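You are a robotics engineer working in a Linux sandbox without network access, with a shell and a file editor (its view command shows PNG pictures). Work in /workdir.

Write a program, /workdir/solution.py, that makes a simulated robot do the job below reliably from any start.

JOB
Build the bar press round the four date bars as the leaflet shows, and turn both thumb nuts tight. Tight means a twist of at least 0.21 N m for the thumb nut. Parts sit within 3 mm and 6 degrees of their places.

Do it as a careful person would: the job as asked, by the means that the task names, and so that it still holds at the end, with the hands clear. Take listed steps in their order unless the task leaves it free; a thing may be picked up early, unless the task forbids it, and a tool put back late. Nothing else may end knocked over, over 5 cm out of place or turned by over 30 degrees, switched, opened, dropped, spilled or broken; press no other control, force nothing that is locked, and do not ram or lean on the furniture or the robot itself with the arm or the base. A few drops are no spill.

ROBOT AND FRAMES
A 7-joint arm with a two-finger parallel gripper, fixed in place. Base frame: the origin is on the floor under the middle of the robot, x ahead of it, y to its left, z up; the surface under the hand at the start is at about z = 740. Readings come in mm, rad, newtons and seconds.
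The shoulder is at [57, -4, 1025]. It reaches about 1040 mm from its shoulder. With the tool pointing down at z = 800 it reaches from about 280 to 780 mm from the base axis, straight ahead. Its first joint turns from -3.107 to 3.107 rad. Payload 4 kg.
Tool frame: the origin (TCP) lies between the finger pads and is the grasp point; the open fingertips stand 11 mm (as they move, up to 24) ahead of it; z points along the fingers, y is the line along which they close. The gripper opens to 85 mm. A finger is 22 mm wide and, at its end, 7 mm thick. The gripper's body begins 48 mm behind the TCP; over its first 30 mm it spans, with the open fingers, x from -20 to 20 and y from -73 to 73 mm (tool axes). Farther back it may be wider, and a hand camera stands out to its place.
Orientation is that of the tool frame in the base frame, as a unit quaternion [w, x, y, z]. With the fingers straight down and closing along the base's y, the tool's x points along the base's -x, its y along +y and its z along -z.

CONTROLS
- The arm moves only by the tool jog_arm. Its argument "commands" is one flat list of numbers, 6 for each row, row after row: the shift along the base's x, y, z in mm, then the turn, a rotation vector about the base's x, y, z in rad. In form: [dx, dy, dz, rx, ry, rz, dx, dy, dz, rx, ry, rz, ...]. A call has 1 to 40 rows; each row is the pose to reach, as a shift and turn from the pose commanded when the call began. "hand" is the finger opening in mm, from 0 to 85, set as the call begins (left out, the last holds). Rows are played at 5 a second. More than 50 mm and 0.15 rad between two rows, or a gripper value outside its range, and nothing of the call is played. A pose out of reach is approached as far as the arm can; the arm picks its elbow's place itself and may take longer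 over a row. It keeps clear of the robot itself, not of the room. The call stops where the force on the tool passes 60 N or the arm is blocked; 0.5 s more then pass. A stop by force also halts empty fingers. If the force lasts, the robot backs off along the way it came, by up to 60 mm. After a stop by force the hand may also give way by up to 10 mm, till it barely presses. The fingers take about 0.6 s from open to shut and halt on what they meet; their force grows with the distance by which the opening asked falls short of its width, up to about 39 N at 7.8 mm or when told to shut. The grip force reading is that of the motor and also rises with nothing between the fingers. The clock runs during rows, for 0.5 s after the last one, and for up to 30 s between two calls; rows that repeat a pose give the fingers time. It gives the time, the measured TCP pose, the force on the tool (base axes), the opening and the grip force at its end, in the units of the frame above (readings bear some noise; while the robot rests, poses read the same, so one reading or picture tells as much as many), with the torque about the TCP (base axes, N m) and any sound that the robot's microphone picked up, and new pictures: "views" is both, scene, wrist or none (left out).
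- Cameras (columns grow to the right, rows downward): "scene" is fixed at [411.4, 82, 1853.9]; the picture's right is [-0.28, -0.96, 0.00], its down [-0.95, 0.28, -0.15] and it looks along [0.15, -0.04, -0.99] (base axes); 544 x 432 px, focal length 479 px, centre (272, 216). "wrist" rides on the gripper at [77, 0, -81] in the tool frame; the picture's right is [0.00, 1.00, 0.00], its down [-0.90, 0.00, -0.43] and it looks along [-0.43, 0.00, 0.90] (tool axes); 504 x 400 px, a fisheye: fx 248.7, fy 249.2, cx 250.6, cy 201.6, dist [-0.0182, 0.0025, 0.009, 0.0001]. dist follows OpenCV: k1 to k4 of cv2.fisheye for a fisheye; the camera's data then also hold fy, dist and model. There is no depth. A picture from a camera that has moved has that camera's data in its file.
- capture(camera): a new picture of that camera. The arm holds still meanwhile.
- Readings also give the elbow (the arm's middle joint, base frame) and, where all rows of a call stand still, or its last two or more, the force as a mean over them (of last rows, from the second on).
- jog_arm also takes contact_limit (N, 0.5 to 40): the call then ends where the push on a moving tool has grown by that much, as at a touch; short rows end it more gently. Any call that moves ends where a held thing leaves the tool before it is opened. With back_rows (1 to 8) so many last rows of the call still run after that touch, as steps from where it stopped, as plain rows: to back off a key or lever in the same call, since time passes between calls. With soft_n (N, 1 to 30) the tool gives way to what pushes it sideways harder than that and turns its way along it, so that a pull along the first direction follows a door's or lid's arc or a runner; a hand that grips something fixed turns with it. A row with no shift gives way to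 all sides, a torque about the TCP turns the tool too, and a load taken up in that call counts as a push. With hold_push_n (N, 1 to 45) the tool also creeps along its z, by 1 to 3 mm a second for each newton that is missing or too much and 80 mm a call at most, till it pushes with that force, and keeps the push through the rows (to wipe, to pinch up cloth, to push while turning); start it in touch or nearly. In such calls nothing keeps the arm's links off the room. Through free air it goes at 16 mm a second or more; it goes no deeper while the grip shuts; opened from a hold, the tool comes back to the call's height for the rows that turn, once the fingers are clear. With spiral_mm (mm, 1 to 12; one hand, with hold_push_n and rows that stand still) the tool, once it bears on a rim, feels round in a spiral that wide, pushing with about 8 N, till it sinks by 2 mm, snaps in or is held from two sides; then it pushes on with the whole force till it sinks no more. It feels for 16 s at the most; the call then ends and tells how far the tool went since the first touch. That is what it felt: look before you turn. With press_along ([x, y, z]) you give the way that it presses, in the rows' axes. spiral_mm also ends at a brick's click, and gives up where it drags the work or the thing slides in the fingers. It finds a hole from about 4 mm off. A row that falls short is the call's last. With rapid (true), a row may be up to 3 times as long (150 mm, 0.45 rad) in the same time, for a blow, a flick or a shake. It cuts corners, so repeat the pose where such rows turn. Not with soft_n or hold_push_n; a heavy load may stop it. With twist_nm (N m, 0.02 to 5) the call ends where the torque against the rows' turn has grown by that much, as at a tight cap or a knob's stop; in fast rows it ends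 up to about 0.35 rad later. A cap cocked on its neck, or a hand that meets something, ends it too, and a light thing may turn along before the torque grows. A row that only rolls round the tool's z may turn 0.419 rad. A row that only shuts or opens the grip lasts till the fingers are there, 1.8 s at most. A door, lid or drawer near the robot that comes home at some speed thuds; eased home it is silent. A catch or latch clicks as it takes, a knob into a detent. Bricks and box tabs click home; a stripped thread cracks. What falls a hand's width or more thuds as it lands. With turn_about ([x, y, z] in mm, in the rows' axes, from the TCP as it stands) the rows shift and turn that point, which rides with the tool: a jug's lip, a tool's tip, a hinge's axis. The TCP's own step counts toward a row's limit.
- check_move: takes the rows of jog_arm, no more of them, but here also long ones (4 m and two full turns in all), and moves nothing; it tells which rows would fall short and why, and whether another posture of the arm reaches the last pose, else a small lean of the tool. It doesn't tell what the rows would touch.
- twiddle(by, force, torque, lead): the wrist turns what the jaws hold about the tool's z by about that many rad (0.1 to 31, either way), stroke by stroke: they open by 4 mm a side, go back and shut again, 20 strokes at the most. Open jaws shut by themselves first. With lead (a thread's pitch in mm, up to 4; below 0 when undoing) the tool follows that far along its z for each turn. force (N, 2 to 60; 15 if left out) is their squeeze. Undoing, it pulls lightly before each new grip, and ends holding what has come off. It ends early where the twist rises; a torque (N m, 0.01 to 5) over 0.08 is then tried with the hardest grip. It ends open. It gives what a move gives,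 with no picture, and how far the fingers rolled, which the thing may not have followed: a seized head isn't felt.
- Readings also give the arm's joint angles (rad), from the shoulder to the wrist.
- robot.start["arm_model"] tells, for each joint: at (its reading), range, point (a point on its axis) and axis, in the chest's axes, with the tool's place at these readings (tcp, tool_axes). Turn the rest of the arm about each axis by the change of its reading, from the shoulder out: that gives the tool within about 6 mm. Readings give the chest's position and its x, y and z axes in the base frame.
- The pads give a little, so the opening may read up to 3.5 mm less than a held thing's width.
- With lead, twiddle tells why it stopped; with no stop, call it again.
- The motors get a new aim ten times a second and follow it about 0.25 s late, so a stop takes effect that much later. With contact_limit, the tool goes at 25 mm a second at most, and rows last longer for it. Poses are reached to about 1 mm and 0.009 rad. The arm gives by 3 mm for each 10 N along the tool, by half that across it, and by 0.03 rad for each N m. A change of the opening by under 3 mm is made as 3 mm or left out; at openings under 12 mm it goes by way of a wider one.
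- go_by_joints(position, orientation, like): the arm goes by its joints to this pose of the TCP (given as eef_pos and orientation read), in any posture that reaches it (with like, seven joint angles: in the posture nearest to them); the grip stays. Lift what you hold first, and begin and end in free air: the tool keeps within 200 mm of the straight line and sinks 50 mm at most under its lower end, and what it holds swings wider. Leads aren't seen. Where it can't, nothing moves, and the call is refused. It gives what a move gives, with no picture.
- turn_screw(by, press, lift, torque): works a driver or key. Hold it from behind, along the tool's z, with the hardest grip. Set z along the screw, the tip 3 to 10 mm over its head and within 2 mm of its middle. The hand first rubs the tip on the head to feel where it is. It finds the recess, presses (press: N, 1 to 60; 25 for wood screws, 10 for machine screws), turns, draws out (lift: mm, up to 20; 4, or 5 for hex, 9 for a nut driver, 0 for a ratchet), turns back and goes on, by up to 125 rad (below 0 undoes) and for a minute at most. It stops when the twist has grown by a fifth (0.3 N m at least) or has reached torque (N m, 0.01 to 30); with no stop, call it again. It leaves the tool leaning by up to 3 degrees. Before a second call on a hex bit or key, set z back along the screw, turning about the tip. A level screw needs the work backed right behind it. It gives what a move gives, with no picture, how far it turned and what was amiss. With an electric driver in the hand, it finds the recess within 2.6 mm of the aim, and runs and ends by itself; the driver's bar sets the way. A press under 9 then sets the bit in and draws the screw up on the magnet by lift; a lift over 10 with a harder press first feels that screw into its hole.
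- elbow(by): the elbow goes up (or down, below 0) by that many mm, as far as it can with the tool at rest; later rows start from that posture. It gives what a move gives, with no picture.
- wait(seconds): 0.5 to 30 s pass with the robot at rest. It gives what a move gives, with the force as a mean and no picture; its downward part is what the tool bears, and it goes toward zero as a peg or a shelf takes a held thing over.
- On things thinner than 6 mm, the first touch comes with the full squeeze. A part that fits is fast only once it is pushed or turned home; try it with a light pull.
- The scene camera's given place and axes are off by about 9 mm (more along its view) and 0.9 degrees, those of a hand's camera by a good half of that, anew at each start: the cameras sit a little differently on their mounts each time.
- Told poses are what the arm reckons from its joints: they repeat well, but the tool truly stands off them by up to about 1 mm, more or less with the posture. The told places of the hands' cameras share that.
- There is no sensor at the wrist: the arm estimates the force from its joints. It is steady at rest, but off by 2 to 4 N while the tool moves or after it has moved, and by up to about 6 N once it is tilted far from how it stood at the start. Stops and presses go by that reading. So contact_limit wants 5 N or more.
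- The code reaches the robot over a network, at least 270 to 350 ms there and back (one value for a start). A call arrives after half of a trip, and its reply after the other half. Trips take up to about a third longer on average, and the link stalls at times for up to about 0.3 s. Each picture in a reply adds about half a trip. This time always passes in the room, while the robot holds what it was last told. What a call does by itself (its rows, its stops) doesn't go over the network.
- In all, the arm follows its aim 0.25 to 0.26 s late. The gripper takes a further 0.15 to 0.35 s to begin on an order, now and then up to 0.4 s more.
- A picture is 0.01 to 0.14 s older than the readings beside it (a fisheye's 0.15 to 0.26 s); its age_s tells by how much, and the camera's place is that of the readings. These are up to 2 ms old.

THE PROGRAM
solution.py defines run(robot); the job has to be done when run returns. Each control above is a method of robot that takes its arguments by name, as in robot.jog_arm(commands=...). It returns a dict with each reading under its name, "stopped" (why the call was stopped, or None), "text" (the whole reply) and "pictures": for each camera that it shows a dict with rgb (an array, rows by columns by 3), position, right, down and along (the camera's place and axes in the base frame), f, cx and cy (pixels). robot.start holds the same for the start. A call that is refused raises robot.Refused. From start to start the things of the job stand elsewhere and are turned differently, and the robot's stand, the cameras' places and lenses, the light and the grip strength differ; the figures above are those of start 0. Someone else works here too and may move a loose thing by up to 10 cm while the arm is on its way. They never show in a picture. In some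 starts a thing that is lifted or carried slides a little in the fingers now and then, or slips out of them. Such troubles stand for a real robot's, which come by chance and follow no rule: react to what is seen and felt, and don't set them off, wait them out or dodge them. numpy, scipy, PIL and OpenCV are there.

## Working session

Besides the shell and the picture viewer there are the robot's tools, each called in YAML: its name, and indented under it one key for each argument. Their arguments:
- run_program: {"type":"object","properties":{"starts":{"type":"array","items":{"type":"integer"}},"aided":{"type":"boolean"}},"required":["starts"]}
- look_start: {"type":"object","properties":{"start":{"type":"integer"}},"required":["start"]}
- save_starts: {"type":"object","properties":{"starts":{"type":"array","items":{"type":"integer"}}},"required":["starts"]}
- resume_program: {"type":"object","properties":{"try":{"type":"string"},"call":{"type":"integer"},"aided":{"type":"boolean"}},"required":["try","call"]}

Start 0 reads:
time_s: 0.0
eef_pos: [458.9, 34.2, 1027.0]
orientation: [0.0, -0.001, 1.0, 0.0]
force: [0.0, 0.0, 0.0]
torque: [0.0, 0.0, 0.0]
finger_gap: 85.1
finger_force: 0.0
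joint angles: [-0.679, 0.45, -1.122, 1.616, 0.415, 1.339, 2.641]
elbow: [193.0, -118.9, 1406.0]
chest position: [-0.1, 0.0, 1024.7]
chest axes: [[1.0, 0.0, 0.0], [0.0, 1.0, 0.0], [0.0, 0.0, 1.0]]
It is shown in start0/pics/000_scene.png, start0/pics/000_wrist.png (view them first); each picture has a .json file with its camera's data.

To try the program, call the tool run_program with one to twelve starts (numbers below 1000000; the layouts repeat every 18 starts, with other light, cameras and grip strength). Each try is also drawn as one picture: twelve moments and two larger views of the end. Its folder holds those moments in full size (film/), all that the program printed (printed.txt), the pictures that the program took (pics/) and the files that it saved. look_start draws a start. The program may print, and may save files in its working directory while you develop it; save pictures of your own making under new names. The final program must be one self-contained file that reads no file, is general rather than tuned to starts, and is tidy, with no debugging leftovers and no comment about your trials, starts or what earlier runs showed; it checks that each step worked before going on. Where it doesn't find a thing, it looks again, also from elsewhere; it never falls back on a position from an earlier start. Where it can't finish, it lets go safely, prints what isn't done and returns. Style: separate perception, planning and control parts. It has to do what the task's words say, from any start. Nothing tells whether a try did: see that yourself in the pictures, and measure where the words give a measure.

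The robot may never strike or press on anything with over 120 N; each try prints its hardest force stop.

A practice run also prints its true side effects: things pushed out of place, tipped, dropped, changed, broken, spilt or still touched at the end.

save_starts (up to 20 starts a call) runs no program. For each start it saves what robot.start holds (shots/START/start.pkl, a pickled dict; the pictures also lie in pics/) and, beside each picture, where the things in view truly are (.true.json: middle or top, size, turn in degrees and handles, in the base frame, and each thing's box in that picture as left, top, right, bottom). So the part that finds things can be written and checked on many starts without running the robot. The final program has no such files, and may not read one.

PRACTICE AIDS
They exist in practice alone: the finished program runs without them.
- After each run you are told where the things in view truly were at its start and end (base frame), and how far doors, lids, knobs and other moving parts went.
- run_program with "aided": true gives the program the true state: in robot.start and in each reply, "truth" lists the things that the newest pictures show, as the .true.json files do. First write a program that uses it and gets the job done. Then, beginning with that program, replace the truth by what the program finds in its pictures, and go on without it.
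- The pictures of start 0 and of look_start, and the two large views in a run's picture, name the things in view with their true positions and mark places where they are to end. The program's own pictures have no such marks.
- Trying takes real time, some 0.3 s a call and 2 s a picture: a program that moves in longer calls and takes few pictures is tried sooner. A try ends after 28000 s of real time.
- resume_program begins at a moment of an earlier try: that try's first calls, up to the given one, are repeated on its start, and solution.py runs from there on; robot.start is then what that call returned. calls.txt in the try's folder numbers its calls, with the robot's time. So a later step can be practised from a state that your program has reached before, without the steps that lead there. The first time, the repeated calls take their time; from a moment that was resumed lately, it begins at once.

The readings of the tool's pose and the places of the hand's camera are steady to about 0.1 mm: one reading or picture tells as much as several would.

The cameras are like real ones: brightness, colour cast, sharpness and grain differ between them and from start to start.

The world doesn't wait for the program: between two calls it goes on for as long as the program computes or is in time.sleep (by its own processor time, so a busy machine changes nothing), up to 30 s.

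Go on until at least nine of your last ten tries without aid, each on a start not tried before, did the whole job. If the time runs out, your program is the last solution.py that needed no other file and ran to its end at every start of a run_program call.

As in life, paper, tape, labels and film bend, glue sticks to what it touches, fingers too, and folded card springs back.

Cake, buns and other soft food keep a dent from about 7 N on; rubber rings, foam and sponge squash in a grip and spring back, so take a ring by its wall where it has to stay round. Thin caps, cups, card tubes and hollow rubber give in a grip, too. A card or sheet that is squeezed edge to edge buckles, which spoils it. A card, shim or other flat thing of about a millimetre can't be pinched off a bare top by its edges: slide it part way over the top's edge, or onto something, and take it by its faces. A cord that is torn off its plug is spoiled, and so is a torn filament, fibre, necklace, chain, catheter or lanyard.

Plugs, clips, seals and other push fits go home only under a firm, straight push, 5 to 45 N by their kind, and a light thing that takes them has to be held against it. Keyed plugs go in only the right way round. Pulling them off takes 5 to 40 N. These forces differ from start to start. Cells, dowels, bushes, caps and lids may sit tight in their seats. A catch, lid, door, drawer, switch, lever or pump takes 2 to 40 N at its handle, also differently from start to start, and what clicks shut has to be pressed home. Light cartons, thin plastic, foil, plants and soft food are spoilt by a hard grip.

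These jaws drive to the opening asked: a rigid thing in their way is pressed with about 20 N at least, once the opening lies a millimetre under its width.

```bash
cd /workdir; ls -laR . | head -50; cat start0/pics/*.json; nproc; free -g; python3 -V; pip list 2>/dev/null
```

```text
.:
total 16
drwxr-xr-x  4 agent agent 4096 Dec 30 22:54 .
drwxr-xr-x 22 root  root  4096 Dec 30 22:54 ..
drwxr-xr-x  2 agent agent 4096 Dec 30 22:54 pics
drwxr-xr-x  3 agent agent 4096 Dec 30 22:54 start0

./pics:
total 8
drwxr-xr-x 2 agent agent 4096 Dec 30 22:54 .
drwxr-xr-x 4 agent agent 4096 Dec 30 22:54 ..

./start0:
total 12
drwxr-xr-x 3 agent agent 4096 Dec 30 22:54 .
drwxr-xr-x 4 agent agent 4096 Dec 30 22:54 ..
drwxr-xr-x 2 agent agent 4096 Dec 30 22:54 pics

./start0/pics:
total 720
drwxr-xr-x 2 agent agent   4096 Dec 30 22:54 .
drwxr-xr-x 3 agent agent   4096 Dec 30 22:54 ..
-rw-r--r-- 1 agent agent    196 Jan  1  1970 000_scene.json
-rw-r--r-- 1 agent agent 398190 Jan  1  1970 000_scene.png
-rw-r--r-- 1 agent agent    267 Jan  1  1970 000_wrist.json
-rw-r--r-- 1 agent agent 315846 Jan  1  1970 000_wrist.png
{"position": [411.4, 82.0, 1853.9], "right": [-0.2831, -0.9591, 0.0], "down": [-0.9477, 0.2797, -0.1537], "along": [0.1474, -0.0435, -0.9881], "f": 478.9, "cx": 272.0, "cy": 216.0, "age_s": 0.097}{"position": [381.2, 33.3, 1108.3], "right": [-0.0009, 1.0, 0.0008], "down": [0.9022, 0.0004, 0.4312], "along": [0.4312, 0.0012, -0.9022], "f": 248.7, "cx": 250.6, "cy": 201.6, "fy": 249.2, "dist": [-0.0182, 0.0025, 0.009, 0.0001], "model": "fisheye", "age_s": 0.175}2
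               total        used        free      shared  buff/cache   available
Mem:               3           0           3           0           0           3
Swap:              0           0           0
Python 3.13.15
```

View /workdir/start0/pics/000_scene.png

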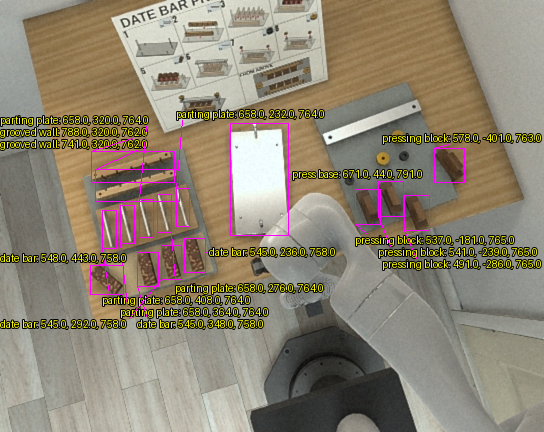

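View /workdir/start0/pics/000_wrist.png

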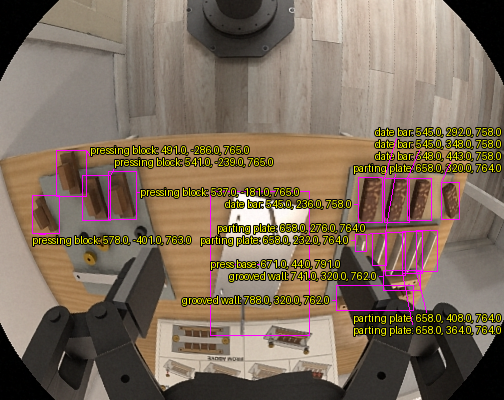

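save_starts:
  starts: [0,1,2,3,4,5,6,7,8,9,10,11,12,13,14,15,16,17]

```text
shots/0: start.pkl, pics/000_scene.true.json, pics/000_wrist.true.json
shots/1: start.pkl, pics/000_scene.true.json, pics/000_wrist.true.json
shots/2: start.pkl, pics/000_scene.true.json, pics/000_wrist.true.json
shots/3: start.pkl, pics/000_scene.true.json, pics/000_wrist.true.json
shots/4: start.pkl, pics/000_scene.true.json, pics/000_wrist.true.json
shots/5: start.pkl, pics/000_scene.true.json, pics/000_wrist.true.json
shots/6: start.pkl, pics/000_scene.true.json, pics/000_wrist.true.json
shots/7: start.pkl, pics/000_scene.true.json, pics/000_wrist.true.json
shots/8: start.pkl, pics/000_scene.true.json, pics/000_wrist.true.json
shots/9: start.pkl, pics/000_scene.true.json, pics/000_wrist.true.json
shots/10: start.pkl, pics/000_scene.true.json, pics/000_wrist.true.json
shots/11: start.pkl, pics/000_scene.true.json, pics/000_wrist.true.json
shots/12: start.pkl, pics/000_scene.true.json, pics/000_wrist.true.json
shots/13: start.pkl, pics/000_scene.true.json, pics/000_wrist.true.json
shots/14: start.pkl, pics/000_scene.true.json, pics/000_wrist.true.json
shots/15: start.pkl, pics/000_scene.true.json, pics/000_wrist.true.json
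shots/16: start.pkl, pics/000_scene.true.json, pics/000_wrist.true.json
shots/17: start.pkl, pics/000_scene.true.json, pics/000_wrist.true.json
```

```bash
cd /workdir; ls -R shots/0; cat shots/0/pics/000_scene.true.json; echo; python3 -c "
import pickle
s=pickle.load(open('shots/0/start.pkl','rb'))
for k,v in s.items():
    if k=='pictures':
        for c,p in v.items():
            print(c,{a:(b if a!='rgb' else b.shape) for a,b in p.items()})
    else: print(k,v)
"; python3 -c "import cv2,scipy,numpy,PIL;print(cv2.__version__,scipy.__version__,numpy.__version__,PIL.__version__)"; python3 -c "import matplotlib; print(matplotlib.__version__)"; which gcc g++ cc
```

```text
shots/0:
pics
start.pkl

shots/0/pics:
000_scene.json
000_scene.png
000_scene.true.json
000_wrist.json
000_wrist.png
000_wrist.true.json
{"time_s": 0.0, "things": [{"name": "press base", "centre": [671.0, 44.0, 791.0], "size": [250.0, 125.0, 102.0], "yaw": 167.0, "tilt": 0, "foot_top_z": [740.0, 842.0], "box": [230, 123, 288, 235]}, {"name": "grooved wall", "centre": [741.0, 320.0, 762.0], "size": [190.0, 16.0, 28.0], "yaw": -90.0, "tilt": 0, "foot_top_z": [748.0, 776.0], "box": [95, 169, 179, 201]}, {"name": "grooved wall", "centre": [788.0, 320.0, 762.0], "size": [190.0, 16.0, 28.0], "yaw": 90.0, "tilt": 0, "foot_top_z": [748.0, 776.0], "box": [91, 151, 174, 182]}, {"name": "parting plate", "centre": [658.0, 408.0, 764.0], "size": [4.0, 88.0, 32.0], "yaw": -90.0, "tilt": 0, "foot_top_z": [748.0, 780.0], "box": [102, 210, 116, 248]}, {"name": "parting plate", "centre": [658.0, 364.0, 764.0], "size": [4.0, 88.0, 32.0], "yaw": -90.0, "tilt": 0, "foot_top_z": [748.0, 780.0], "box": [120, 205, 134, 243]}, {"name": "parting plate", "centre": [658.0, 320.0, 764.0], "size": [4.0, 88.0, 32.0], "yaw": -90.0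, "tilt": 0, "foot_top_z": [748.0, 780.0], "box": [139, 199, 153, 237]}, {"name": "parting plate", "centre": [658.0, 276.0, 764.0], "size": [4.0, 88.0, 32.0], "yaw": -90.0, "tilt": 0, "foot_top_z": [748.0, 780.0], "box": [157, 194, 171, 232]}, {"name": "parting plate", "centre": [658.0, 232.0, 764.0], "size": [4.0, 88.0, 32.0], "yaw": -90.0, "tilt": 0, "foot_top_z": [748.0, 780.0], "box": [176, 188, 189, 226]}, {"name": "date bar", "centre": [548.0, 443.0, 758.0], "size": [27.0, 75.0, 20.0], "yaw": -55.0, "tilt": 0, "foot_top_z": [748.0, 768.0], "box": [90, 265, 123, 294]}, {"name": "pressing block", "centre": [537.0, -181.0, 765.0], "size": [29.0, 78.0, 34.0], "yaw": -86.0, "tilt": 0, "foot_top_z": [748.0, 782.0], "box": [355, 189, 380, 224]}, {"name": "date bar", "centre": [545.0, 348.0, 758.0], "size": [27.0, 75.0, 20.0], "yaw": -90.0, "tilt": 0, "foot_top_z": [748.0, 768.0], "box": [137, 252, 158, 286]}, {"name": "pressing block", "centre": [541.0, -239.0, 765.0], "size": [29.0, 78.0, 34.0], "yaw": -86.0, "tilt": 0, "foot_top_z": [748.0, 782.0], "box": [378, 181, 403, 216]}, {"name": "date bar", "centre": [545.0, 292.0, 758.0], "size": [27.0, 75.0, 20.0], "yaw": -90.0, "tilt": 0, "foot_top_z": [748.0, 768.0], "box": [161, 245, 181, 279]}, {"name": "pressing block", "centre": [491.0, -286.0, 765.0], "size": [29.0, 78.0, 34.0], "yaw": -87.0, "tilt": 0, "foot_top_z": [748.0, 782.0], "box": [404, 195, 429, 230]}, {"name": "date bar", "centre": [545.0, 236.0, 758.0], "size": [27.0, 75.0, 20.0], "yaw": -90.0, "tilt": 0, "foot_top_z": [748.0, 768.0], "box": [184, 238, 205, 272]}, {"name": "pressing block", "centre": [578.0, -401.0, 763.0], "size": [29.0, 78.0, 34.0], "yaw": 109.0, "tilt": 16, "foot_top_z": [740.0, 786.0], "box": [434, 148, 464, 182]}]}
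stopped None
text time_s: 0.0
eef_pos: [458.9, 34.2, 1027.0]
orientation: [0.0, -0.001, 1.0, 0.0]
force: [0.0, 0.0, 0.0]
torque: [0.0, 0.0, 0.0]
finger_gap: 85.1
finger_force: 0.0
joint angles: [-0.679, 0.45, -1.122, 1.616, 0.415, 1.339, 2.641]
elbow: [193.0, -118.9, 1406.0]
chest position: [-0.1, 0.0, 1024.7]
chest axes: [[1.0, 0.0, 0.0], [0.0, 1.0, 0.0], [0.0, 0.0, 1.0]]
time_s 0.0
eef_pos [458.9, 34.2, 1027.0]
orientation [0.0, -0.001, 1.0, 0.0]
force [0.0, 0.0, 0.0]
torque [0.0, 0.0, 0.0]
finger_gap 85.1
finger_force 0.0
joint angles [-0.679, 0.45, -1.122, 1.616, 0.415, 1.339, 2.641]
elbow [193.0, -118.9, 1406.0]
chest position [-0.1, 0.0, 1024.7]
chest axes [[1.0, 0.0, 0.0], [0.0, 1.0, 0.0], [0.0, 0.0, 1.0]]
scene {'position': array([ 411.4,   82. , 1853.9]), 'right': array([-0.2831, -0.9591,  0.    ]), 'down': array([-0.9477,  0.2797, -0.1537]), 'along': array([ 0.1474, -0.0435, -0.9881]), 'f': 478.9, 'cx': 272.0, 'cy': 216.0, 'age_s': 0.097, 'rgb': (432, 544, 3)}
wrist {'position': array([ 381.2,   33.3, 1108.3]), 'right': array([-9.e-04,  1.e+00,  8.e-04]), 'down': array([9.022e-01, 4.000e-04, 4.312e-01]), 'along': array([ 0.4312,  0.0012, -0.9022]), 'f': 248.7, 'cx': 250.6, 'cy': 201.6, 'fy': 249.2, 'dist': array([-0.0182,  0.0025,  0.009 ,  0.0001]), 'model': 'fisheye', 'age_s': 0.175, 'rgb': (400, 504, 3)}
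arm_model {'at': [-0.67928, 0.45029, -1.1226, 1.61652, 0.41521, 1.33849, 2.64051], 'range': [[-3.05433, 3.05433], [-2.19911, 2.19911], [-3.05433, 3.05433], [0.03491, 2.53073], [-3.05433, 3.05433], [-2.04204, 2.04204], [-3.05433, 3.05433]], 'point': [[60.0, 0.0, -128.4], [56.6, -4.2, 0.0], [123.9, -66.7, 189.4], [192.8, -118.8, 381.3], [368.4, -15.8, 336.0], [458.7, 34.0, 311.7], [458.7, 34.1, 144.2]], 'axis': [[0.0, 0.0, 1.0], [0.6282, 0.7781, 0.0], [-0.3386, 0.2734, -0.9003], [-0.3592, 0.8468, 0.3922], [-0.8533, -0.4682, 0.2295], [-0.4811, 0.8767, -0.0004], [-0.0008, 0.0, 1.0]], 'slides': [False, False, False, False, False, False, False], 'tcp': [458.8, 34.1, 2.2], 'tool_axes': [[-1.0, -0.0009, -0.0008], [-0.0009, 1.0, 0.0], [0.0008, 0.0, -1.0]]}
4.12.0 1.16.1 2.3.5 12.3.0Traceback (most recent call last):
  File "<string>", line 1, in <module>
    import matplotlib; print(matplotlib.__version__)
    ^^^^^^^^^^^^^^^^^
ModuleNotFoundError: No module named 'matplotlib'
which: no gcc in (/usr/local/sbin:/usr/local/bin:/usr/sbin:/usr/bin:/sbin:/bin)
which: no g++ in (/usr/local/sbin:/usr/local/bin:/usr/sbin:/usr/bin:/sbin:/bin)
which: no cc in (/usr/local/sbin:/usr/local/bin:/usr/sbin:/usr/bin:/sbin:/bin)
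```

```bash
cd /workdir; mkdir -p tmp; python3 -c "
from PIL import Image
im=Image.open('shots/0/pics/000_scene.png'); im.crop((0,0,544,330)).resize((1632,990),Image.LANCZOS).save('tmp/a.png')
ims=[Image.open(f'shots/{i}/pics/000_scene.png') for i in range(18)]
for k in range(2):
    W=Image.new('RGB',(544*3,432*3))
    for j in range(9): W.paste(ims[k*9+j],((j%3)*544,(j//3)*432))
    W.save(f'tmp/m{k}.png')
"
```

```text
(no output)
```

View /workdir/tmp/a.png

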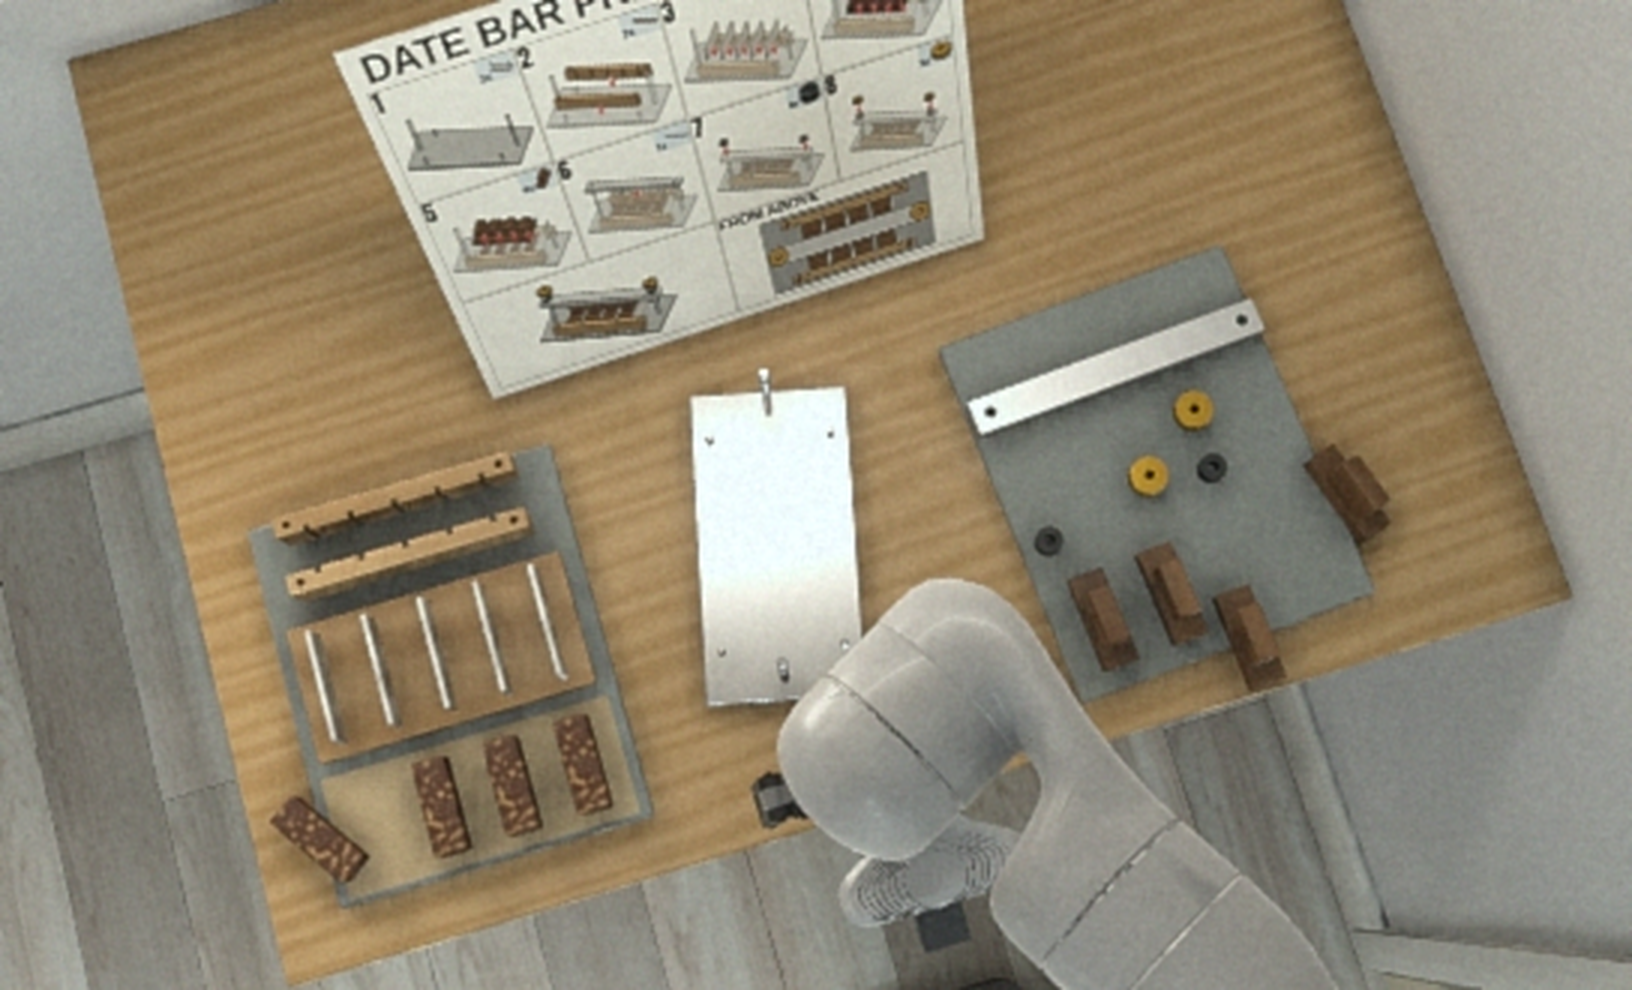

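View /workdir/tmp/m0.png

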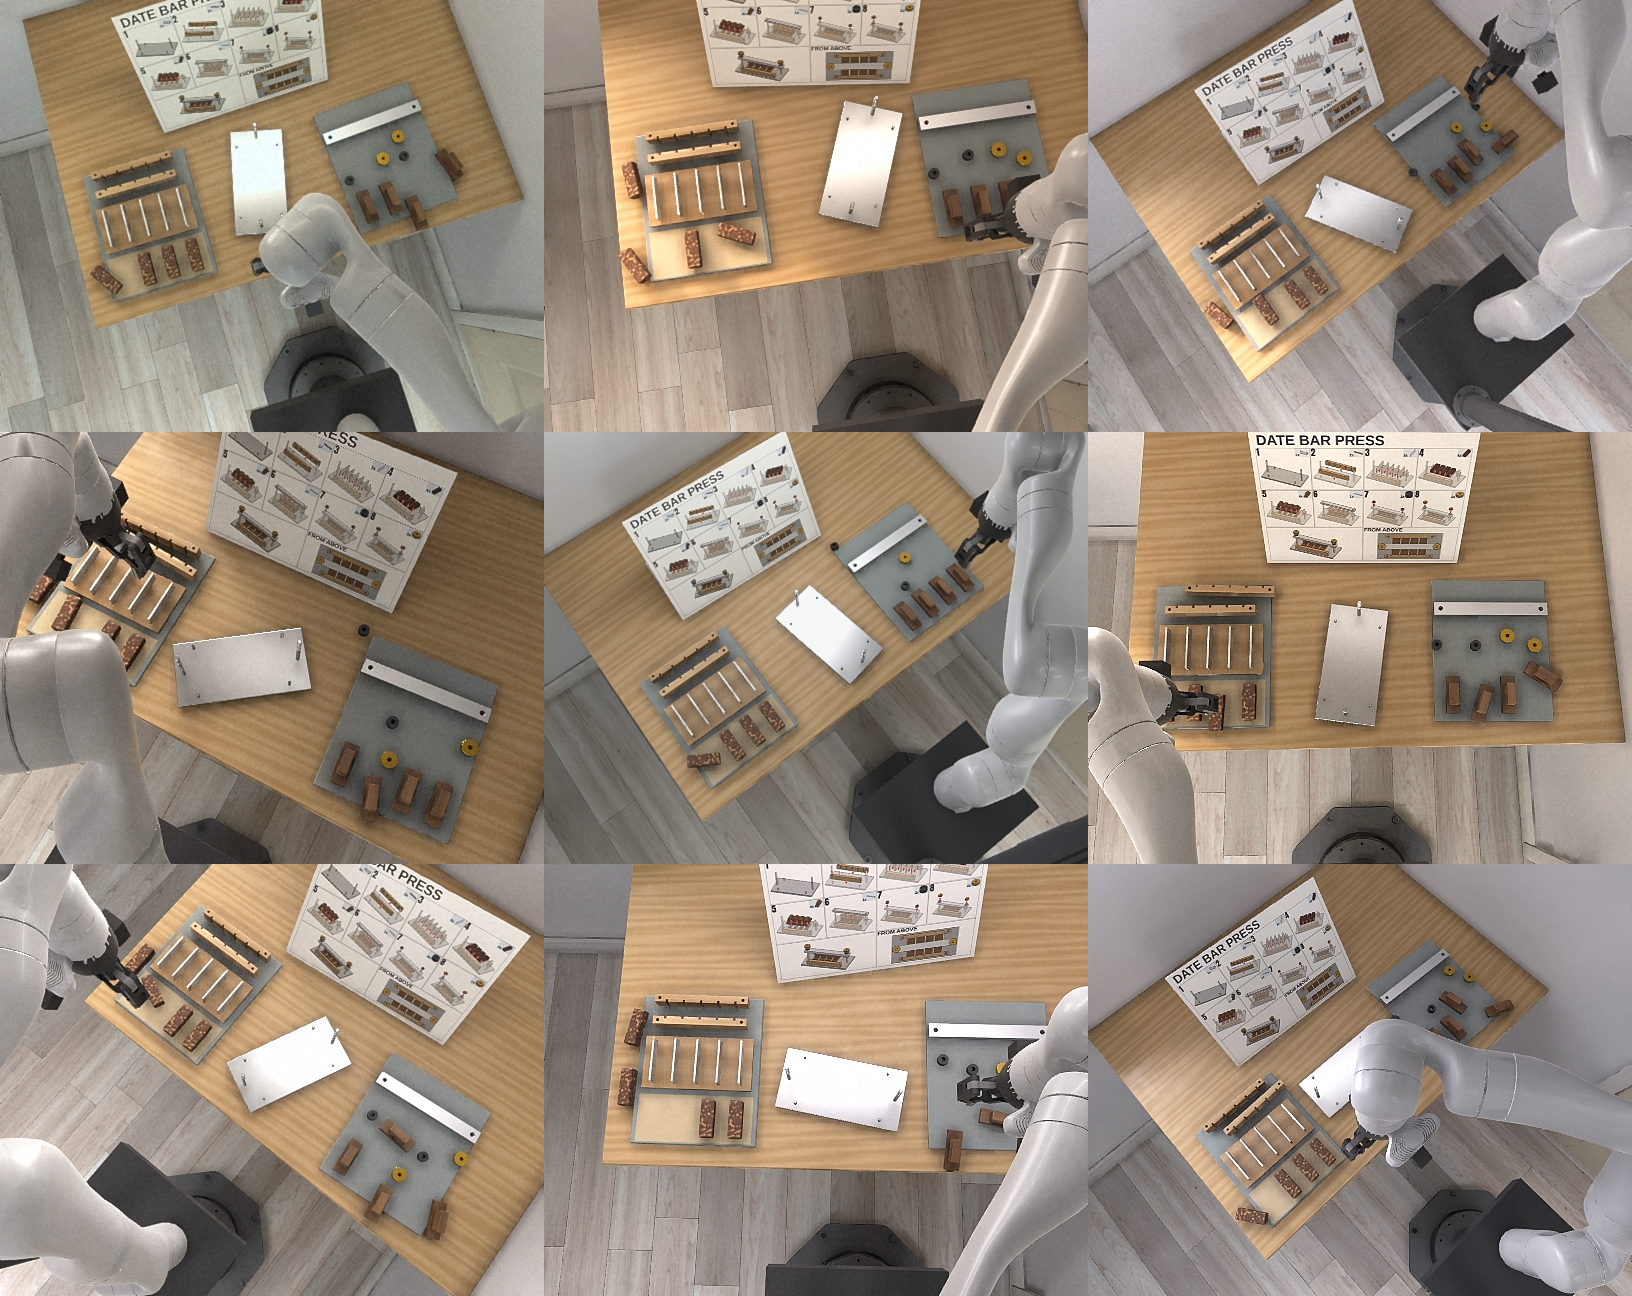

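View /workdir/tmp/m1.png

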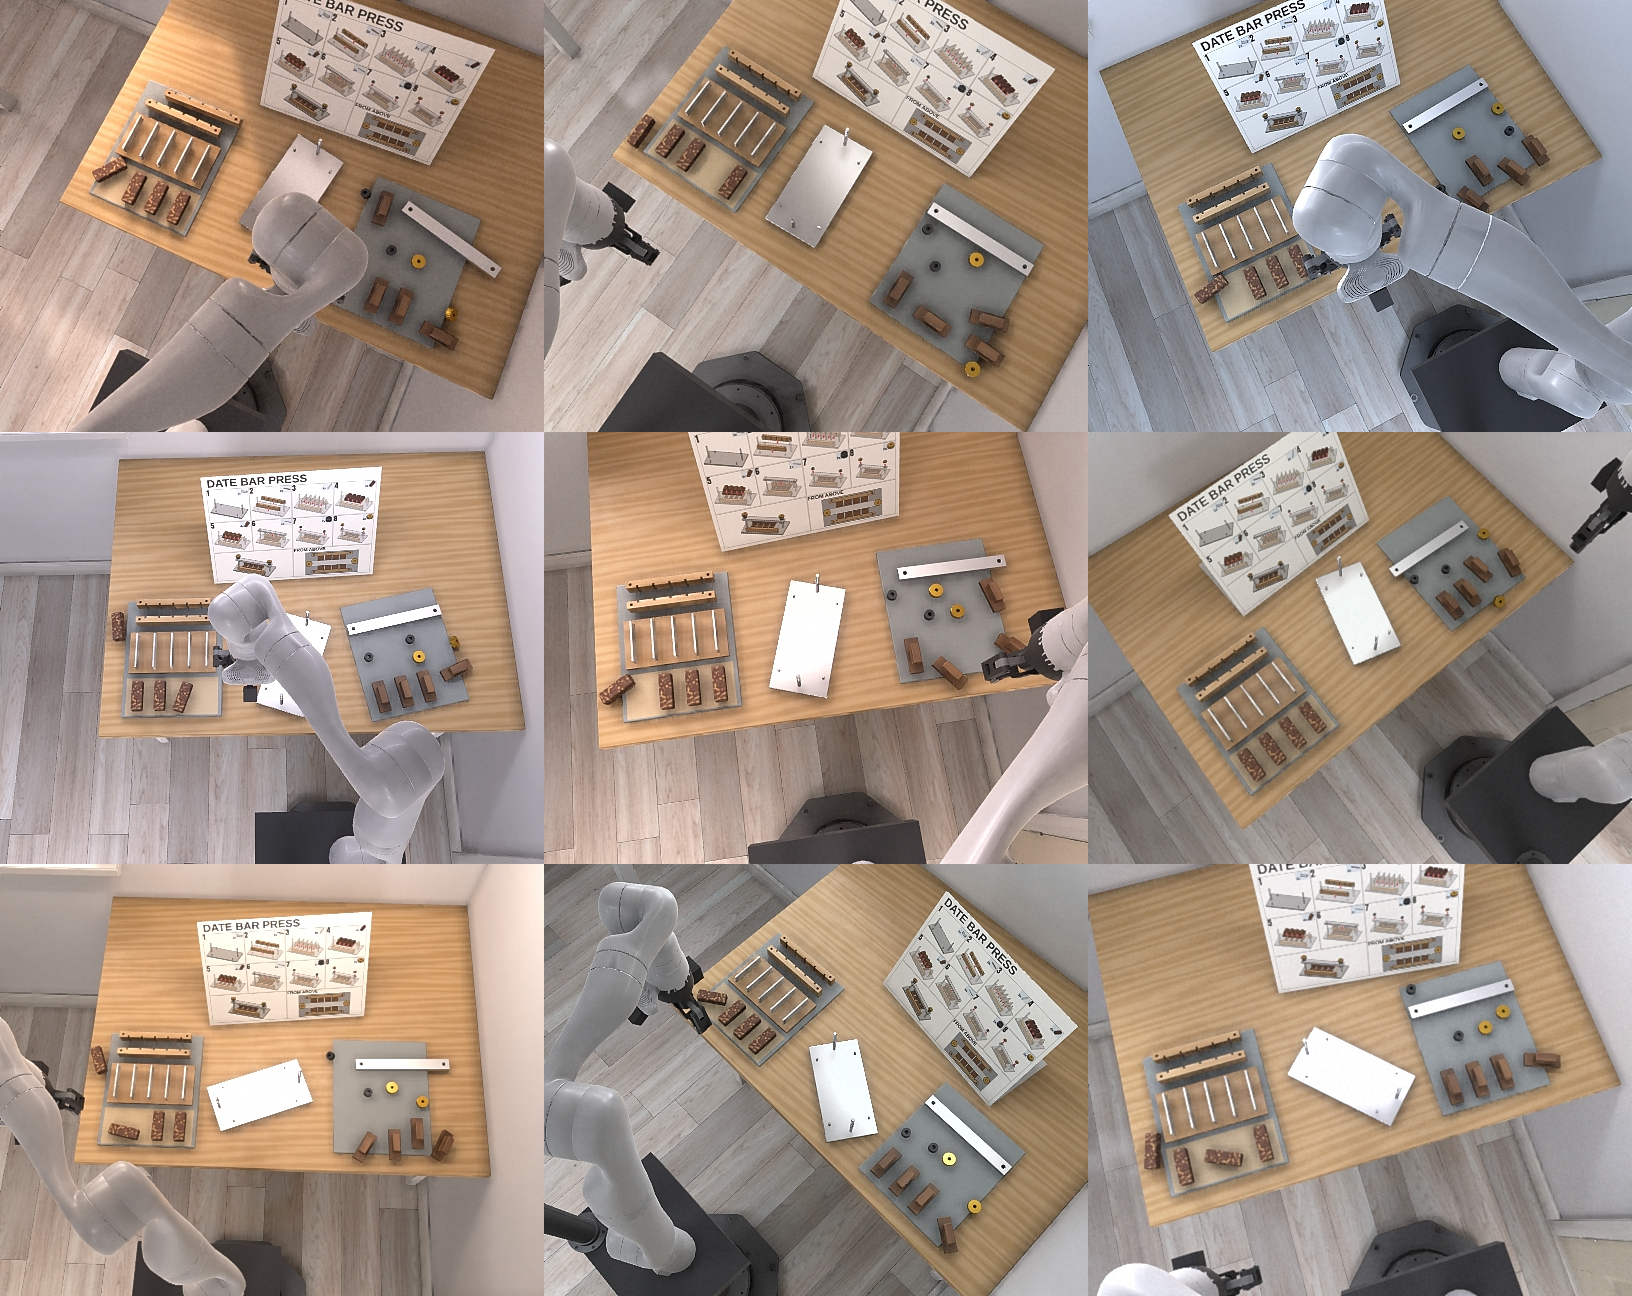

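```bash
cd /workdir; python3 -c "
import json,pickle
for i in range(18):
    s=pickle.load(open(f'shots/{i}/start.pkl','rb'))
    print('==',i,s['eef_pos'],s['orientation'],s['joint angles'],s['chest position'], s['pictures']['scene']['position'], s['pictures']['scene']['f'])
    seen={}
    for c in ['scene','wrist']:
        t=json.load(open(f'shots/{i}/pics/000_{c}.true.json'))
        for th in t['things']:
            seen[(th['name'],tuple(th['centre']))]=th
    for k in sorted(seen):
        th=seen[k]
        if th['name']=='parting plate' and th['tilt']==0 and i>1: continue
        print('  ',th['name'],[int(x) for x in th['centre']],th['size'] if i<3 or th['name'] not in ('date bar','pressing block','grooved wall','press base') else '',int(th['yaw']),th['tilt'],[int(x) for x in th['foot_top_z']],{a:b for a,b in th.items() if a not in ('name','centre','size','yaw','tilt','foot_top_z','box')} or '')
"
```

```text
== 0 [458.9, 34.2, 1027.0] [0.0, -0.001, 1.0, 0.0] [-0.679, 0.45, -1.122, 1.616, 0.415, 1.339, 2.641] [-0.1, 0.0, 1024.7] [ 411.4   82.  1853.9] 478.9
   date bar [545, 236, 758] [27.0, 75.0, 20.0] -90 0 [748, 768] 
   date bar [545, 292, 758] [27.0, 75.0, 20.0] -90 0 [748, 768] 
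   date bar [545, 348, 758] [27.0, 75.0, 20.0] -90 0 [748, 768] 
   date bar [548, 443, 758] [27.0, 75.0, 20.0] -55 0 [748, 768] 
   grooved wall [741, 320, 762] [190.0, 16.0, 28.0] -90 0 [748, 776] 
   grooved wall [788, 320, 762] [190.0, 16.0, 28.0] 90 0 [748, 776] 
   parting plate [658, 232, 764] [4.0, 88.0, 32.0] -90 0 [748, 780] 
   parting plate [658, 276, 764] [4.0, 88.0, 32.0] -90 0 [748, 780] 
   parting plate [658, 320, 764] [4.0, 88.0, 32.0] -90 0 [748, 780] 
   parting plate [658, 364, 764] [4.0, 88.0, 32.0] -90 0 [748, 780] 
   parting plate [658, 408, 764] [4.0, 88.0, 32.0] -90 0 [748, 780] 
   press base [671, 44, 791] [250.0, 125.0, 102.0] 167 0 [740, 842] 
   pressing block [491, -286, 765] [29.0, 78.0, 34.0] -87 0 [748, 782] 
   pressing block [537, -181, 765] [29.0, 78.0, 34.0] -86 0 [748, 782] 
   pressing block [541, -239, 765] [29.0, 78.0, 34.0] -86 0 [748, 782] 
   pressing block [578, -401, 763] [29.0, 78.0, 34.0] 109 16 [740, 786] 
== 1 [458.8, -128.6, 1042.1] [0.0, 0.0, 1.0, 0.0] [0.33, 0.346, 0.904, 1.569, -0.276, 1.361, -2.538] [-0.1, -0.0, 1024.7] [ 383.   161.1 1859.4] 559.4
   date bar [531, 518, 755] [27.0, 75.0, 20.0] 122 9 [740, 769] 
   date bar [545, 398, 758] [27.0, 75.0, 20.0] -90 0 [748, 768] 
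   date bar [562, 308, 758] [27.0, 75.0, 20.0] 156 0 [748, 768] 
   date bar [706, 505, 755] [27.0, 75.0, 20.0] -81 17 [740, 770] 
   grooved wall [741, 370, 762] [190.0, 16.0, 28.0] -90 0 [748, 776] 
   grooved wall [788, 370, 762] [190.0, 16.0, 28.0] 90 0 [748, 776] 
   parting plate [658, 282, 764] [4.0, 88.0, 32.0] -90 0 [748, 780] 
   parting plate [658, 326, 764] [4.0, 88.0, 32.0] -90 0 [748, 780] 
   parting plate [658, 370, 764] [4.0, 88.0, 32.0] -90 0 [748, 780] 
   parting plate [658, 414, 764] [4.0, 88.0, 32.0] -90 0 [748, 780] 
   parting plate [658, 458, 764] [4.0, 88.0, 32.0] -90 0 [748, 780] 
   press base [672, 34, 791] [250.0, 125.0, 102.0] -22 0 [740, 842] 
   pressing block [510, -331, 765] [29.0, 78.0, 34.0] 52 0 [748, 782] 
   pressing block [548, -249, 765] [29.0, 78.0, 34.0] -90 0 [748, 782] 
   pressing block [548, -191, 765] [29.0, 78.0, 34.0] -90 0 [748, 782] 
   pressing block [548, -133, 765] [29.0, 78.0, 34.0] -90 0 [748, 782] 
== 2 [420.7, -186.1, 1127.3] [0.001, 0.0, 1.0, 0.0] [-0.098, 0.225, 0.508, 1.363, -0.11, 1.58, -2.548] [-0.1, 0.1, 1024.8] [ 196.   303.5 1833. ] 443.9
   date bar [395, 286, 758] [27.0, 75.0, 20.0] -90 0 [748, 768] 
   date bar [395, 342, 758] [27.0, 75.0, 20.0] -90 0 [748, 768] 
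   date bar [410, 422, 758] [27.0, 75.0, 20.0] -89 0 [748, 768] 
   date bar [471, 520, 750] [27.0, 75.0, 20.0] 103 0 [740, 760] 
   grooved wall [591, 370, 762] [190.0, 16.0, 28.0] -90 0 [748, 776] 
   grooved wall [638, 370, 762] [190.0, 16.0, 28.0] 90 0 [748, 776] 
   press base [468, 94, 791] [250.0, 125.0, 102.0] -150 0 [740, 842] 
   pressing block [385, -340, 765] [29.0, 78.0, 34.0] -177 0 [748, 782] 
   pressing block [398, -191, 765] [29.0, 78.0, 34.0] -90 0 [748, 782] 
   pressing block [398, -133, 765] [29.0, 78.0, 34.0] -90 0 [748, 782] 
   pressing block [420, -246, 765] [29.0, 78.0, 34.0] 89 0 [748, 782] 
== 3 [441.0, 259.1, 1074.7] [0.0, 0.0, 1.0, 0.0] [0.405, 0.379, -0.293, 1.312, 0.106, 1.466, 2.452] [0.2, -0.1, 1024.8] [ 175.9 -130.6 1821.9] 593.5
   date bar [395, 286, 758]  -90 0 [748, 768] 
   date bar [395, 342, 758]  -90 0 [748, 768] 
   date bar [406, 436, 758]  97 0 [748, 768] 
   date bar [437, 517, 750]  89 0 [740, 760] 
   grooved wall [598, 350, 762]  -94 0 [748, 776] 
   grooved wall [638, 370, 762]  90 0 [748, 776] 
   press base [471, 87, 791]  -54 0 [740, 842] 
   pressing block [361, -230, 765]  108 0 [748, 782] 
   pressing block [394, -164, 765]  -86 0 [748, 782] 
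   pressing block [402, -280, 765]  -86 0 [748, 782] 
   pressing block [406, -338, 765]  -86 0 [748, 782] 
== 4 [390.1, -243.6, 1128.6] [0.0, 0.0, 1.0, 0.0] [-0.281, 0.236, 0.483, 1.342, -0.11, 1.588, -2.389] [0.0, 0.0, 1024.5] [ 161.3  329.5 2136.9] 593.5
   date bar [445, 236, 758]  -90 0 [748, 768] 
   date bar [445, 292, 758]  -90 0 [748, 768] 
   date bar [445, 348, 758]  -90 0 [748, 768] 
   date bar [456, 420, 758]  -31 0 [748, 768] 
   grooved wall [641, 320, 762]  -90 0 [748, 776] 
   grooved wall [688, 320, 762]  90 0 [748, 776] 
   press base [530, 0, 791]  10 0 [740, 842] 
   pressing block [448, -357, 765]  -90 0 [748, 782] 
   pressing block [448, -299, 765]  -90 0 [748, 782] 
   pressing block [448, -241, 765]  -90 0 [748, 782] 
   pressing block [448, -183, 765]  -90 0 [748, 782] 
== 5 [456.3, 295.2, 1034.6] [0.0, 0.0, 1.0, 0.0] [0.531, 0.466, -0.176, 1.297, 0.08, 1.388, 2.438] [0.0, -0.1, 1024.8] [ 361.7   24.9 1858.4] 540.4
   date bar [475, 302, 758]  87 0 [748, 768] 
   date bar [495, 236, 758]  -90 0 [748, 768] 
   date bar [495, 348, 758]  -90 0 [748, 768] 
   date bar [495, 404, 758]  -90 0 [748, 768] 
   grooved wall [691, 320, 762]  -90 0 [748, 776] 
   grooved wall [735, 280, 762]  -92 0 [748, 776] 
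   press base [574, 21, 791]  172 0 [740, 842] 
   pressing block [484, -248, 765]  70 0 [748, 782] 
   pressing block [501, -303, 765]  -91 0 [748, 782] 
   pressing block [503, -187, 765]  -91 0 [748, 782] 
   pressing block [538, -380, 765]  -34 0 [748, 782] 
== 6 [372.7, 269.1, 1129.3] [0.0, 0.001, 1.0, 0.001] [0.693, 0.236, -0.017, 1.321, 0.003, 1.585, 2.429] [0.2, 0.1, 1025.1] [ 279.9 -110.7 1849.7] 507.7
   date bar [445, 236, 758]  -90 0 [748, 768] 
   date bar [445, 292, 758]  -90 0 [748, 768] 
   date bar [463, 384, 758]  -25 0 [748, 768] 
   date bar [506, 463, 750]  -89 0 [740, 760] 
   grooved wall [641, 320, 762]  -90 0 [748, 776] 
   grooved wall [688, 320, 762]  90 0 [748, 776] 
   press base [523, 38, 791]  154 0 [740, 842] 
   pressing block [402, -294, 765]  -82 0 [748, 782] 
   pressing block [439, -187, 765]  -85 0 [748, 782] 
   pressing block [449, -409, 763]  -66 14 [740, 786] 
   pressing block [541, -242, 765]  -4 0 [748, 782] 
== 7 [436.7, -144.3, 1056.6] [0.0, 0.0, 1.0, 0.0] [-0.01, 0.237, 0.463, 1.571, -0.108, 1.358, -2.656] [-0.0, -0.1, 1024.8] [ 269.8  115.5 1866.7] 566.4
   date bar [440, 286, 758]  -91 0 [748, 768] 
   date bar [441, 342, 758]  -91 0 [748, 768] 
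   date bar [502, 508, 754]  89 19 [740, 768] 
   date bar [627, 501, 756]  76 17 [740, 772] 
   grooved wall [637, 367, 762]  -91 0 [748, 776] 
   grooved wall [684, 367, 762]  89 0 [748, 776] 
   press base [509, 77, 791]  -101 0 [740, 842] 
   pressing block [389, -332, 764]  111 11 [740, 789] 
   pressing block [389, -142, 764]  85 11 [740, 789] 
   pressing block [453, -235, 765]  168 0 [748, 782] 
   pressing block [483, -330, 765]  -42 0 [748, 782] 
== 8 [448.9, 100.9, 1094.3] [0.001, 0.0, 1.0, 0.0] [-0.531, 0.431, -1.204, 1.436, 0.401, 1.545, 2.491] [0.1, -0.0, 1024.9] [ 363.8  225.6 1823.9] 425.6
   date bar [545, 186, 758]  -90 0 [748, 768] 
   date bar [545, 242, 758]  -90 0 [748, 768] 
   date bar [545, 298, 758]  -90 0 [748, 768] 
   date bar [547, 410, 756]  127 10 [740, 771] 
   grooved wall [747, 236, 762]  91 0 [748, 776] 
   grooved wall [788, 270, 762]  90 0 [748, 776] 
   press base [659, -11, 791]  -91 0 [740, 842] 
   pressing block [505, -437, 765]  -24 0 [748, 782] 
   pressing block [553, -302, 765]  -93 0 [748, 782] 
   pressing block [556, -244, 765]  -93 0 [748, 782] 
   pressing block [606, -358, 765]  97 0 [748, 782] 
== 9 [430.4, -69.9, 1100.1] [0.0, 0.0, 1.0, 0.001] [0.307, 0.161, 0.602, 1.532, -0.093, 1.477, -2.843] [-0.1, -0.2, 1024.8] [ 357.9  -79.7 1868.4] 502.3
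   date bar [495, 236, 758]  -90 0 [748, 768] 
   date bar [495, 292, 758]  -90 0 [748, 768] 
   date bar [495, 348, 758]  -90 0 [748, 768] 
   date bar [511, 420, 758]  53 0 [748, 768] 
   grooved wall [691, 320, 762]  -90 0 [748, 776] 
   grooved wall [732, 289, 762]  -89 0 [748, 776] 
   press base [636, 20, 791]  -10 0 [740, 842] 
   pressing block [474, -394, 765]  175 0 [748, 782] 
   pressing block [498, -299, 765]  -90 0 [748, 782] 
   pressing block [498, -241, 765]  -90 0 [748, 782] 
   pressing block [684, -183, 765]  94 0 [748, 782] 
== 10 [336.1, 288.3, 1068.0] [0.001, -0.001, 1.0, 0.001] [0.806, 0.215, 0.003, 1.545, -0.002, 1.381, 2.342] [-0.1, 0.0, 1025.0] [ 383.2  -36.5 1871.8] 541.1
   date bar [529, 522, 753]  -87 90 [740, 767] 
   date bar [545, 286, 758]  -90 0 [748, 768] 
   date bar [545, 398, 758]  -90 0 [748, 768] 
   date bar [545, 454, 758]  -90 0 [748, 768] 
   grooved wall [741, 370, 762]  -90 0 [748, 776] 
   grooved wall [788, 370, 762]  90 0 [748, 776] 
   press base [646, 128, 791]  3 0 [740, 842] 
   pressing block [531, -225, 765]  -2 0 [748, 782] 
   pressing block [540, -344, 765]  179 0 [748, 782] 
   pressing block [548, -133, 765]  -90 0 [748, 782] 
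   pressing block [597, -322, 765]  18 0 [748, 782] 
== 11 [392.1, 236.1, 1127.2] [0.0, 0.0, 1.0, 0.0] [0.456, 0.232, -0.213, 1.337, 0.049, 1.576, 2.478] [0.0, -0.0, 1024.7] [ 279.2  268.5 1822.5] 464.6
   date bar [495, 336, 758]  -90 0 [748, 768] 
   date bar [495, 392, 758]  -90 0 [748, 768] 
   date bar [495, 448, 758]  -90 0 [748, 768] 
   date bar [526, 542, 758]  12 0 [748, 768] 
   grooved wall [691, 420, 762]  -90 0 [748, 776] 
   grooved wall [738, 420, 762]  90 0 [748, 776] 
   press base [563, 161, 791]  -27 0 [740, 842] 
   pressing block [442, -98, 765]  -69 0 [748, 782] 
   pressing block [462, -223, 765]  -69 0 [748, 782] 
   pressing block [484, -299, 765]  93 0 [748, 782] 
   pressing block [501, -149, 765]  -84 0 [748, 782] 
== 12 [426.8, 204.1, 1069.8] [0.0, 0.001, 1.0, 0.001] [0.103, 0.314, -0.56, 1.457, 0.166, 1.417, 2.475] [-0.1, -0.0, 1024.8] [ 105.8  153.1 2180.9] 593.5
   date bar [440, 391, 758]  -109 0 [748, 768] 
   date bar [445, 448, 758]  -90 0 [748, 768] 
   date bar [445, 504, 758]  -90 0 [748, 768] 
   date bar [631, 564, 754]  97 18 [740, 767] 
   grooved wall [641, 420, 762]  -90 0 [748, 776] 
   grooved wall [688, 420, 762]  90 0 [748, 776] 
   press base [524, 113, 791]  161 0 [740, 842] 
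   pressing block [433, -100, 765]  -78 0 [748, 782] 
   pressing block [445, -156, 765]  -78 0 [748, 782] 
   pressing block [457, -213, 765]  -78 0 [748, 782] 
   pressing block [497, -290, 765]  24 0 [748, 782] 
== 13 [374.0, -252.2, 1111.3] [0.0, 0.0, 1.0, 0.001] [-0.463, 0.213, 0.283, 1.414, -0.059, 1.525, -2.4] [-0.0, 0.2, 1024.6] [ 258.4   78.8 1847.4] 525.9
   date bar [495, 236, 758]  -90 0 [748, 768] 
   date bar [495, 292, 758]  -90 0 [748, 768] 
   date bar [495, 348, 758]  -90 0 [748, 768] 
   date bar [514, 450, 757]  -153 11 [740, 774] 
   grooved wall [691, 320, 762]  -90 0 [748, 776] 
   grooved wall [738, 320, 762]  90 0 [748, 776] 
   press base [572, 36, 791]  -18 0 [740, 842] 
   pressing block [450, -252, 765]  -53 0 [748, 782] 
   pressing block [483, -400, 764]  138 12 [740, 789] 
   pressing block [498, -183, 765]  -90 0 [748, 782] 
   pressing block [610, -383, 765]  -77 0 [748, 782] 
== 14 [376.2, -218.9, 1128.9] [0.0, 0.0, 1.0, 0.0] [-0.239, 0.169, 0.459, 1.419, -0.075, 1.569, -2.449] [0.1, 0.0, 1024.9] [ 278.   368.3 1806.6] 458.8
   date bar [495, 336, 758]  -90 0 [748, 768] 
   date bar [495, 392, 758]  -90 0 [748, 768] 
   date bar [495, 448, 758]  -90 0 [748, 768] 
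   date bar [495, 504, 758]  -90 0 [748, 768] 
   grooved wall [691, 420, 762]  -90 0 [748, 776] 
   grooved wall [738, 420, 762]  90 0 [748, 776] 
   press base [639, 89, 791]  165 0 [740, 842] 
   pressing block [500, -301, 765]  74 0 [748, 782] 
   pressing block [505, -158, 765]  -92 0 [748, 782] 
   pressing block [507, -100, 765]  -92 0 [748, 782] 
   pressing block [536, -224, 765]  94 0 [748, 782] 
== 15 [377.5, 321.6, 1121.2] [0.0, 0.0, 1.0, 0.001] [0.798, 0.333, 0.016, 1.211, -0.005, 1.597, 2.358] [0.1, 0.0, 1024.7] [  74.2 -118.6 2209.9] 593.5
   date bar [427, 276, 758]  169 0 [748, 768] 
   date bar [445, 136, 758]  -90 0 [748, 768] 
   date bar [445, 192, 758]  -90 0 [748, 768] 
   date bar [620, 367, 754]  -68 10 [740, 769] 
   grooved wall [641, 220, 762]  -90 0 [748, 776] 
   grooved wall [688, 220, 762]  90 0 [748, 776] 
   press base [540, -62, 791]  111 0 [740, 842] 
   pressing block [409, -332, 765]  -121 0 [748, 782] 
   pressing block [417, -407, 765]  -90 0 [748, 782] 
   pressing block [418, -530, 761]  62 22 [740, 782] 
   pressing block [449, -465, 765]  -90 0 [748, 782] 
== 16 [392.7, 239.6, 1112.1] [0.0, 0.001, 1.0, 0.0] [0.506, 0.236, -0.152, 1.377, 0.035, 1.531, 2.485] [-0.1, 0.1, 1024.7] [ 202.  -315.8 2125.6] 593.5
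   date bar [533, 419, 758]  34 0 [748, 768] 
   date bar [540, 349, 758]  -89 0 [748, 768] 
   date bar [542, 293, 758]  -89 0 [748, 768] 
   date bar [543, 237, 758]  -89 0 [748, 768] 
   grooved wall [737, 325, 762]  -89 0 [748, 776] 
   grooved wall [784, 326, 762]  91 0 [748, 776] 
   press base [597, 8, 791]  -124 0 [740, 842] 
   pressing block [517, -400, 765]  144 0 [748, 782] 
   pressing block [539, -309, 765]  -90 0 [748, 782] 
   pressing block [539, -251, 765]  -90 0 [748, 782] 
   pressing block [539, -193, 765]  -90 0 [748, 782] 
== 17 [260.1, 370.5, 1033.0] [-0.001, 0.0, 1.0, 0.001] [1.038, 0.286, -0.045, 1.56, 0.012, 1.293, 2.056] [-0.0, -0.1, 1024.7] [ 294.7  153.1 1846.7] 530.7
   date bar [489, 371, 758]  -24 0 [748, 768] 
   date bar [495, 286, 758]  -90 0 [748, 768] 
   date bar [495, 454, 758]  -90 0 [748, 768] 
   date bar [546, 509, 755]  75 13 [740, 770] 
   grooved wall [691, 370, 762]  -90 0 [748, 776] 
   grooved wall [738, 370, 762]  90 0 [748, 776] 
   press base [585, 67, 791]  46 0 [740, 842] 
   pressing block [497, -342, 765]  159 0 [748, 782] 
   pressing block [498, -249, 765]  -90 0 [748, 782] 
   pressing block [498, -191, 765]  -90 0 [748, 782] 
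   pressing block [498, -133, 765]  -90 0 [748, 782] 
```

look_start:
  start: 5

```text
time_s: 0.0
eef_pos: [456.3, 295.2, 1034.6]
orientation: [0.0, 0.0, 1.0, 0.0]
force: [0.0, 0.0, 0.0]
torque: [0.0, 0.0, 0.0]
finger_gap: 85.1
finger_force: 0.1
joint angles: [0.531, 0.466, -0.176, 1.297, 0.08, 1.388, 2.438]
elbow: [225.2, 90.1, 1401.2]
chest position: [0.0, -0.1, 1024.8]
chest axes: [[1.0, 0.0, 0.0], [0.0, 1.0, 0.0], [0.0, 0.0, 1.0]]
pictures: runs/002_start5/pics/000_scene.png, runs/002_start5/pics/000_wrist.png
```

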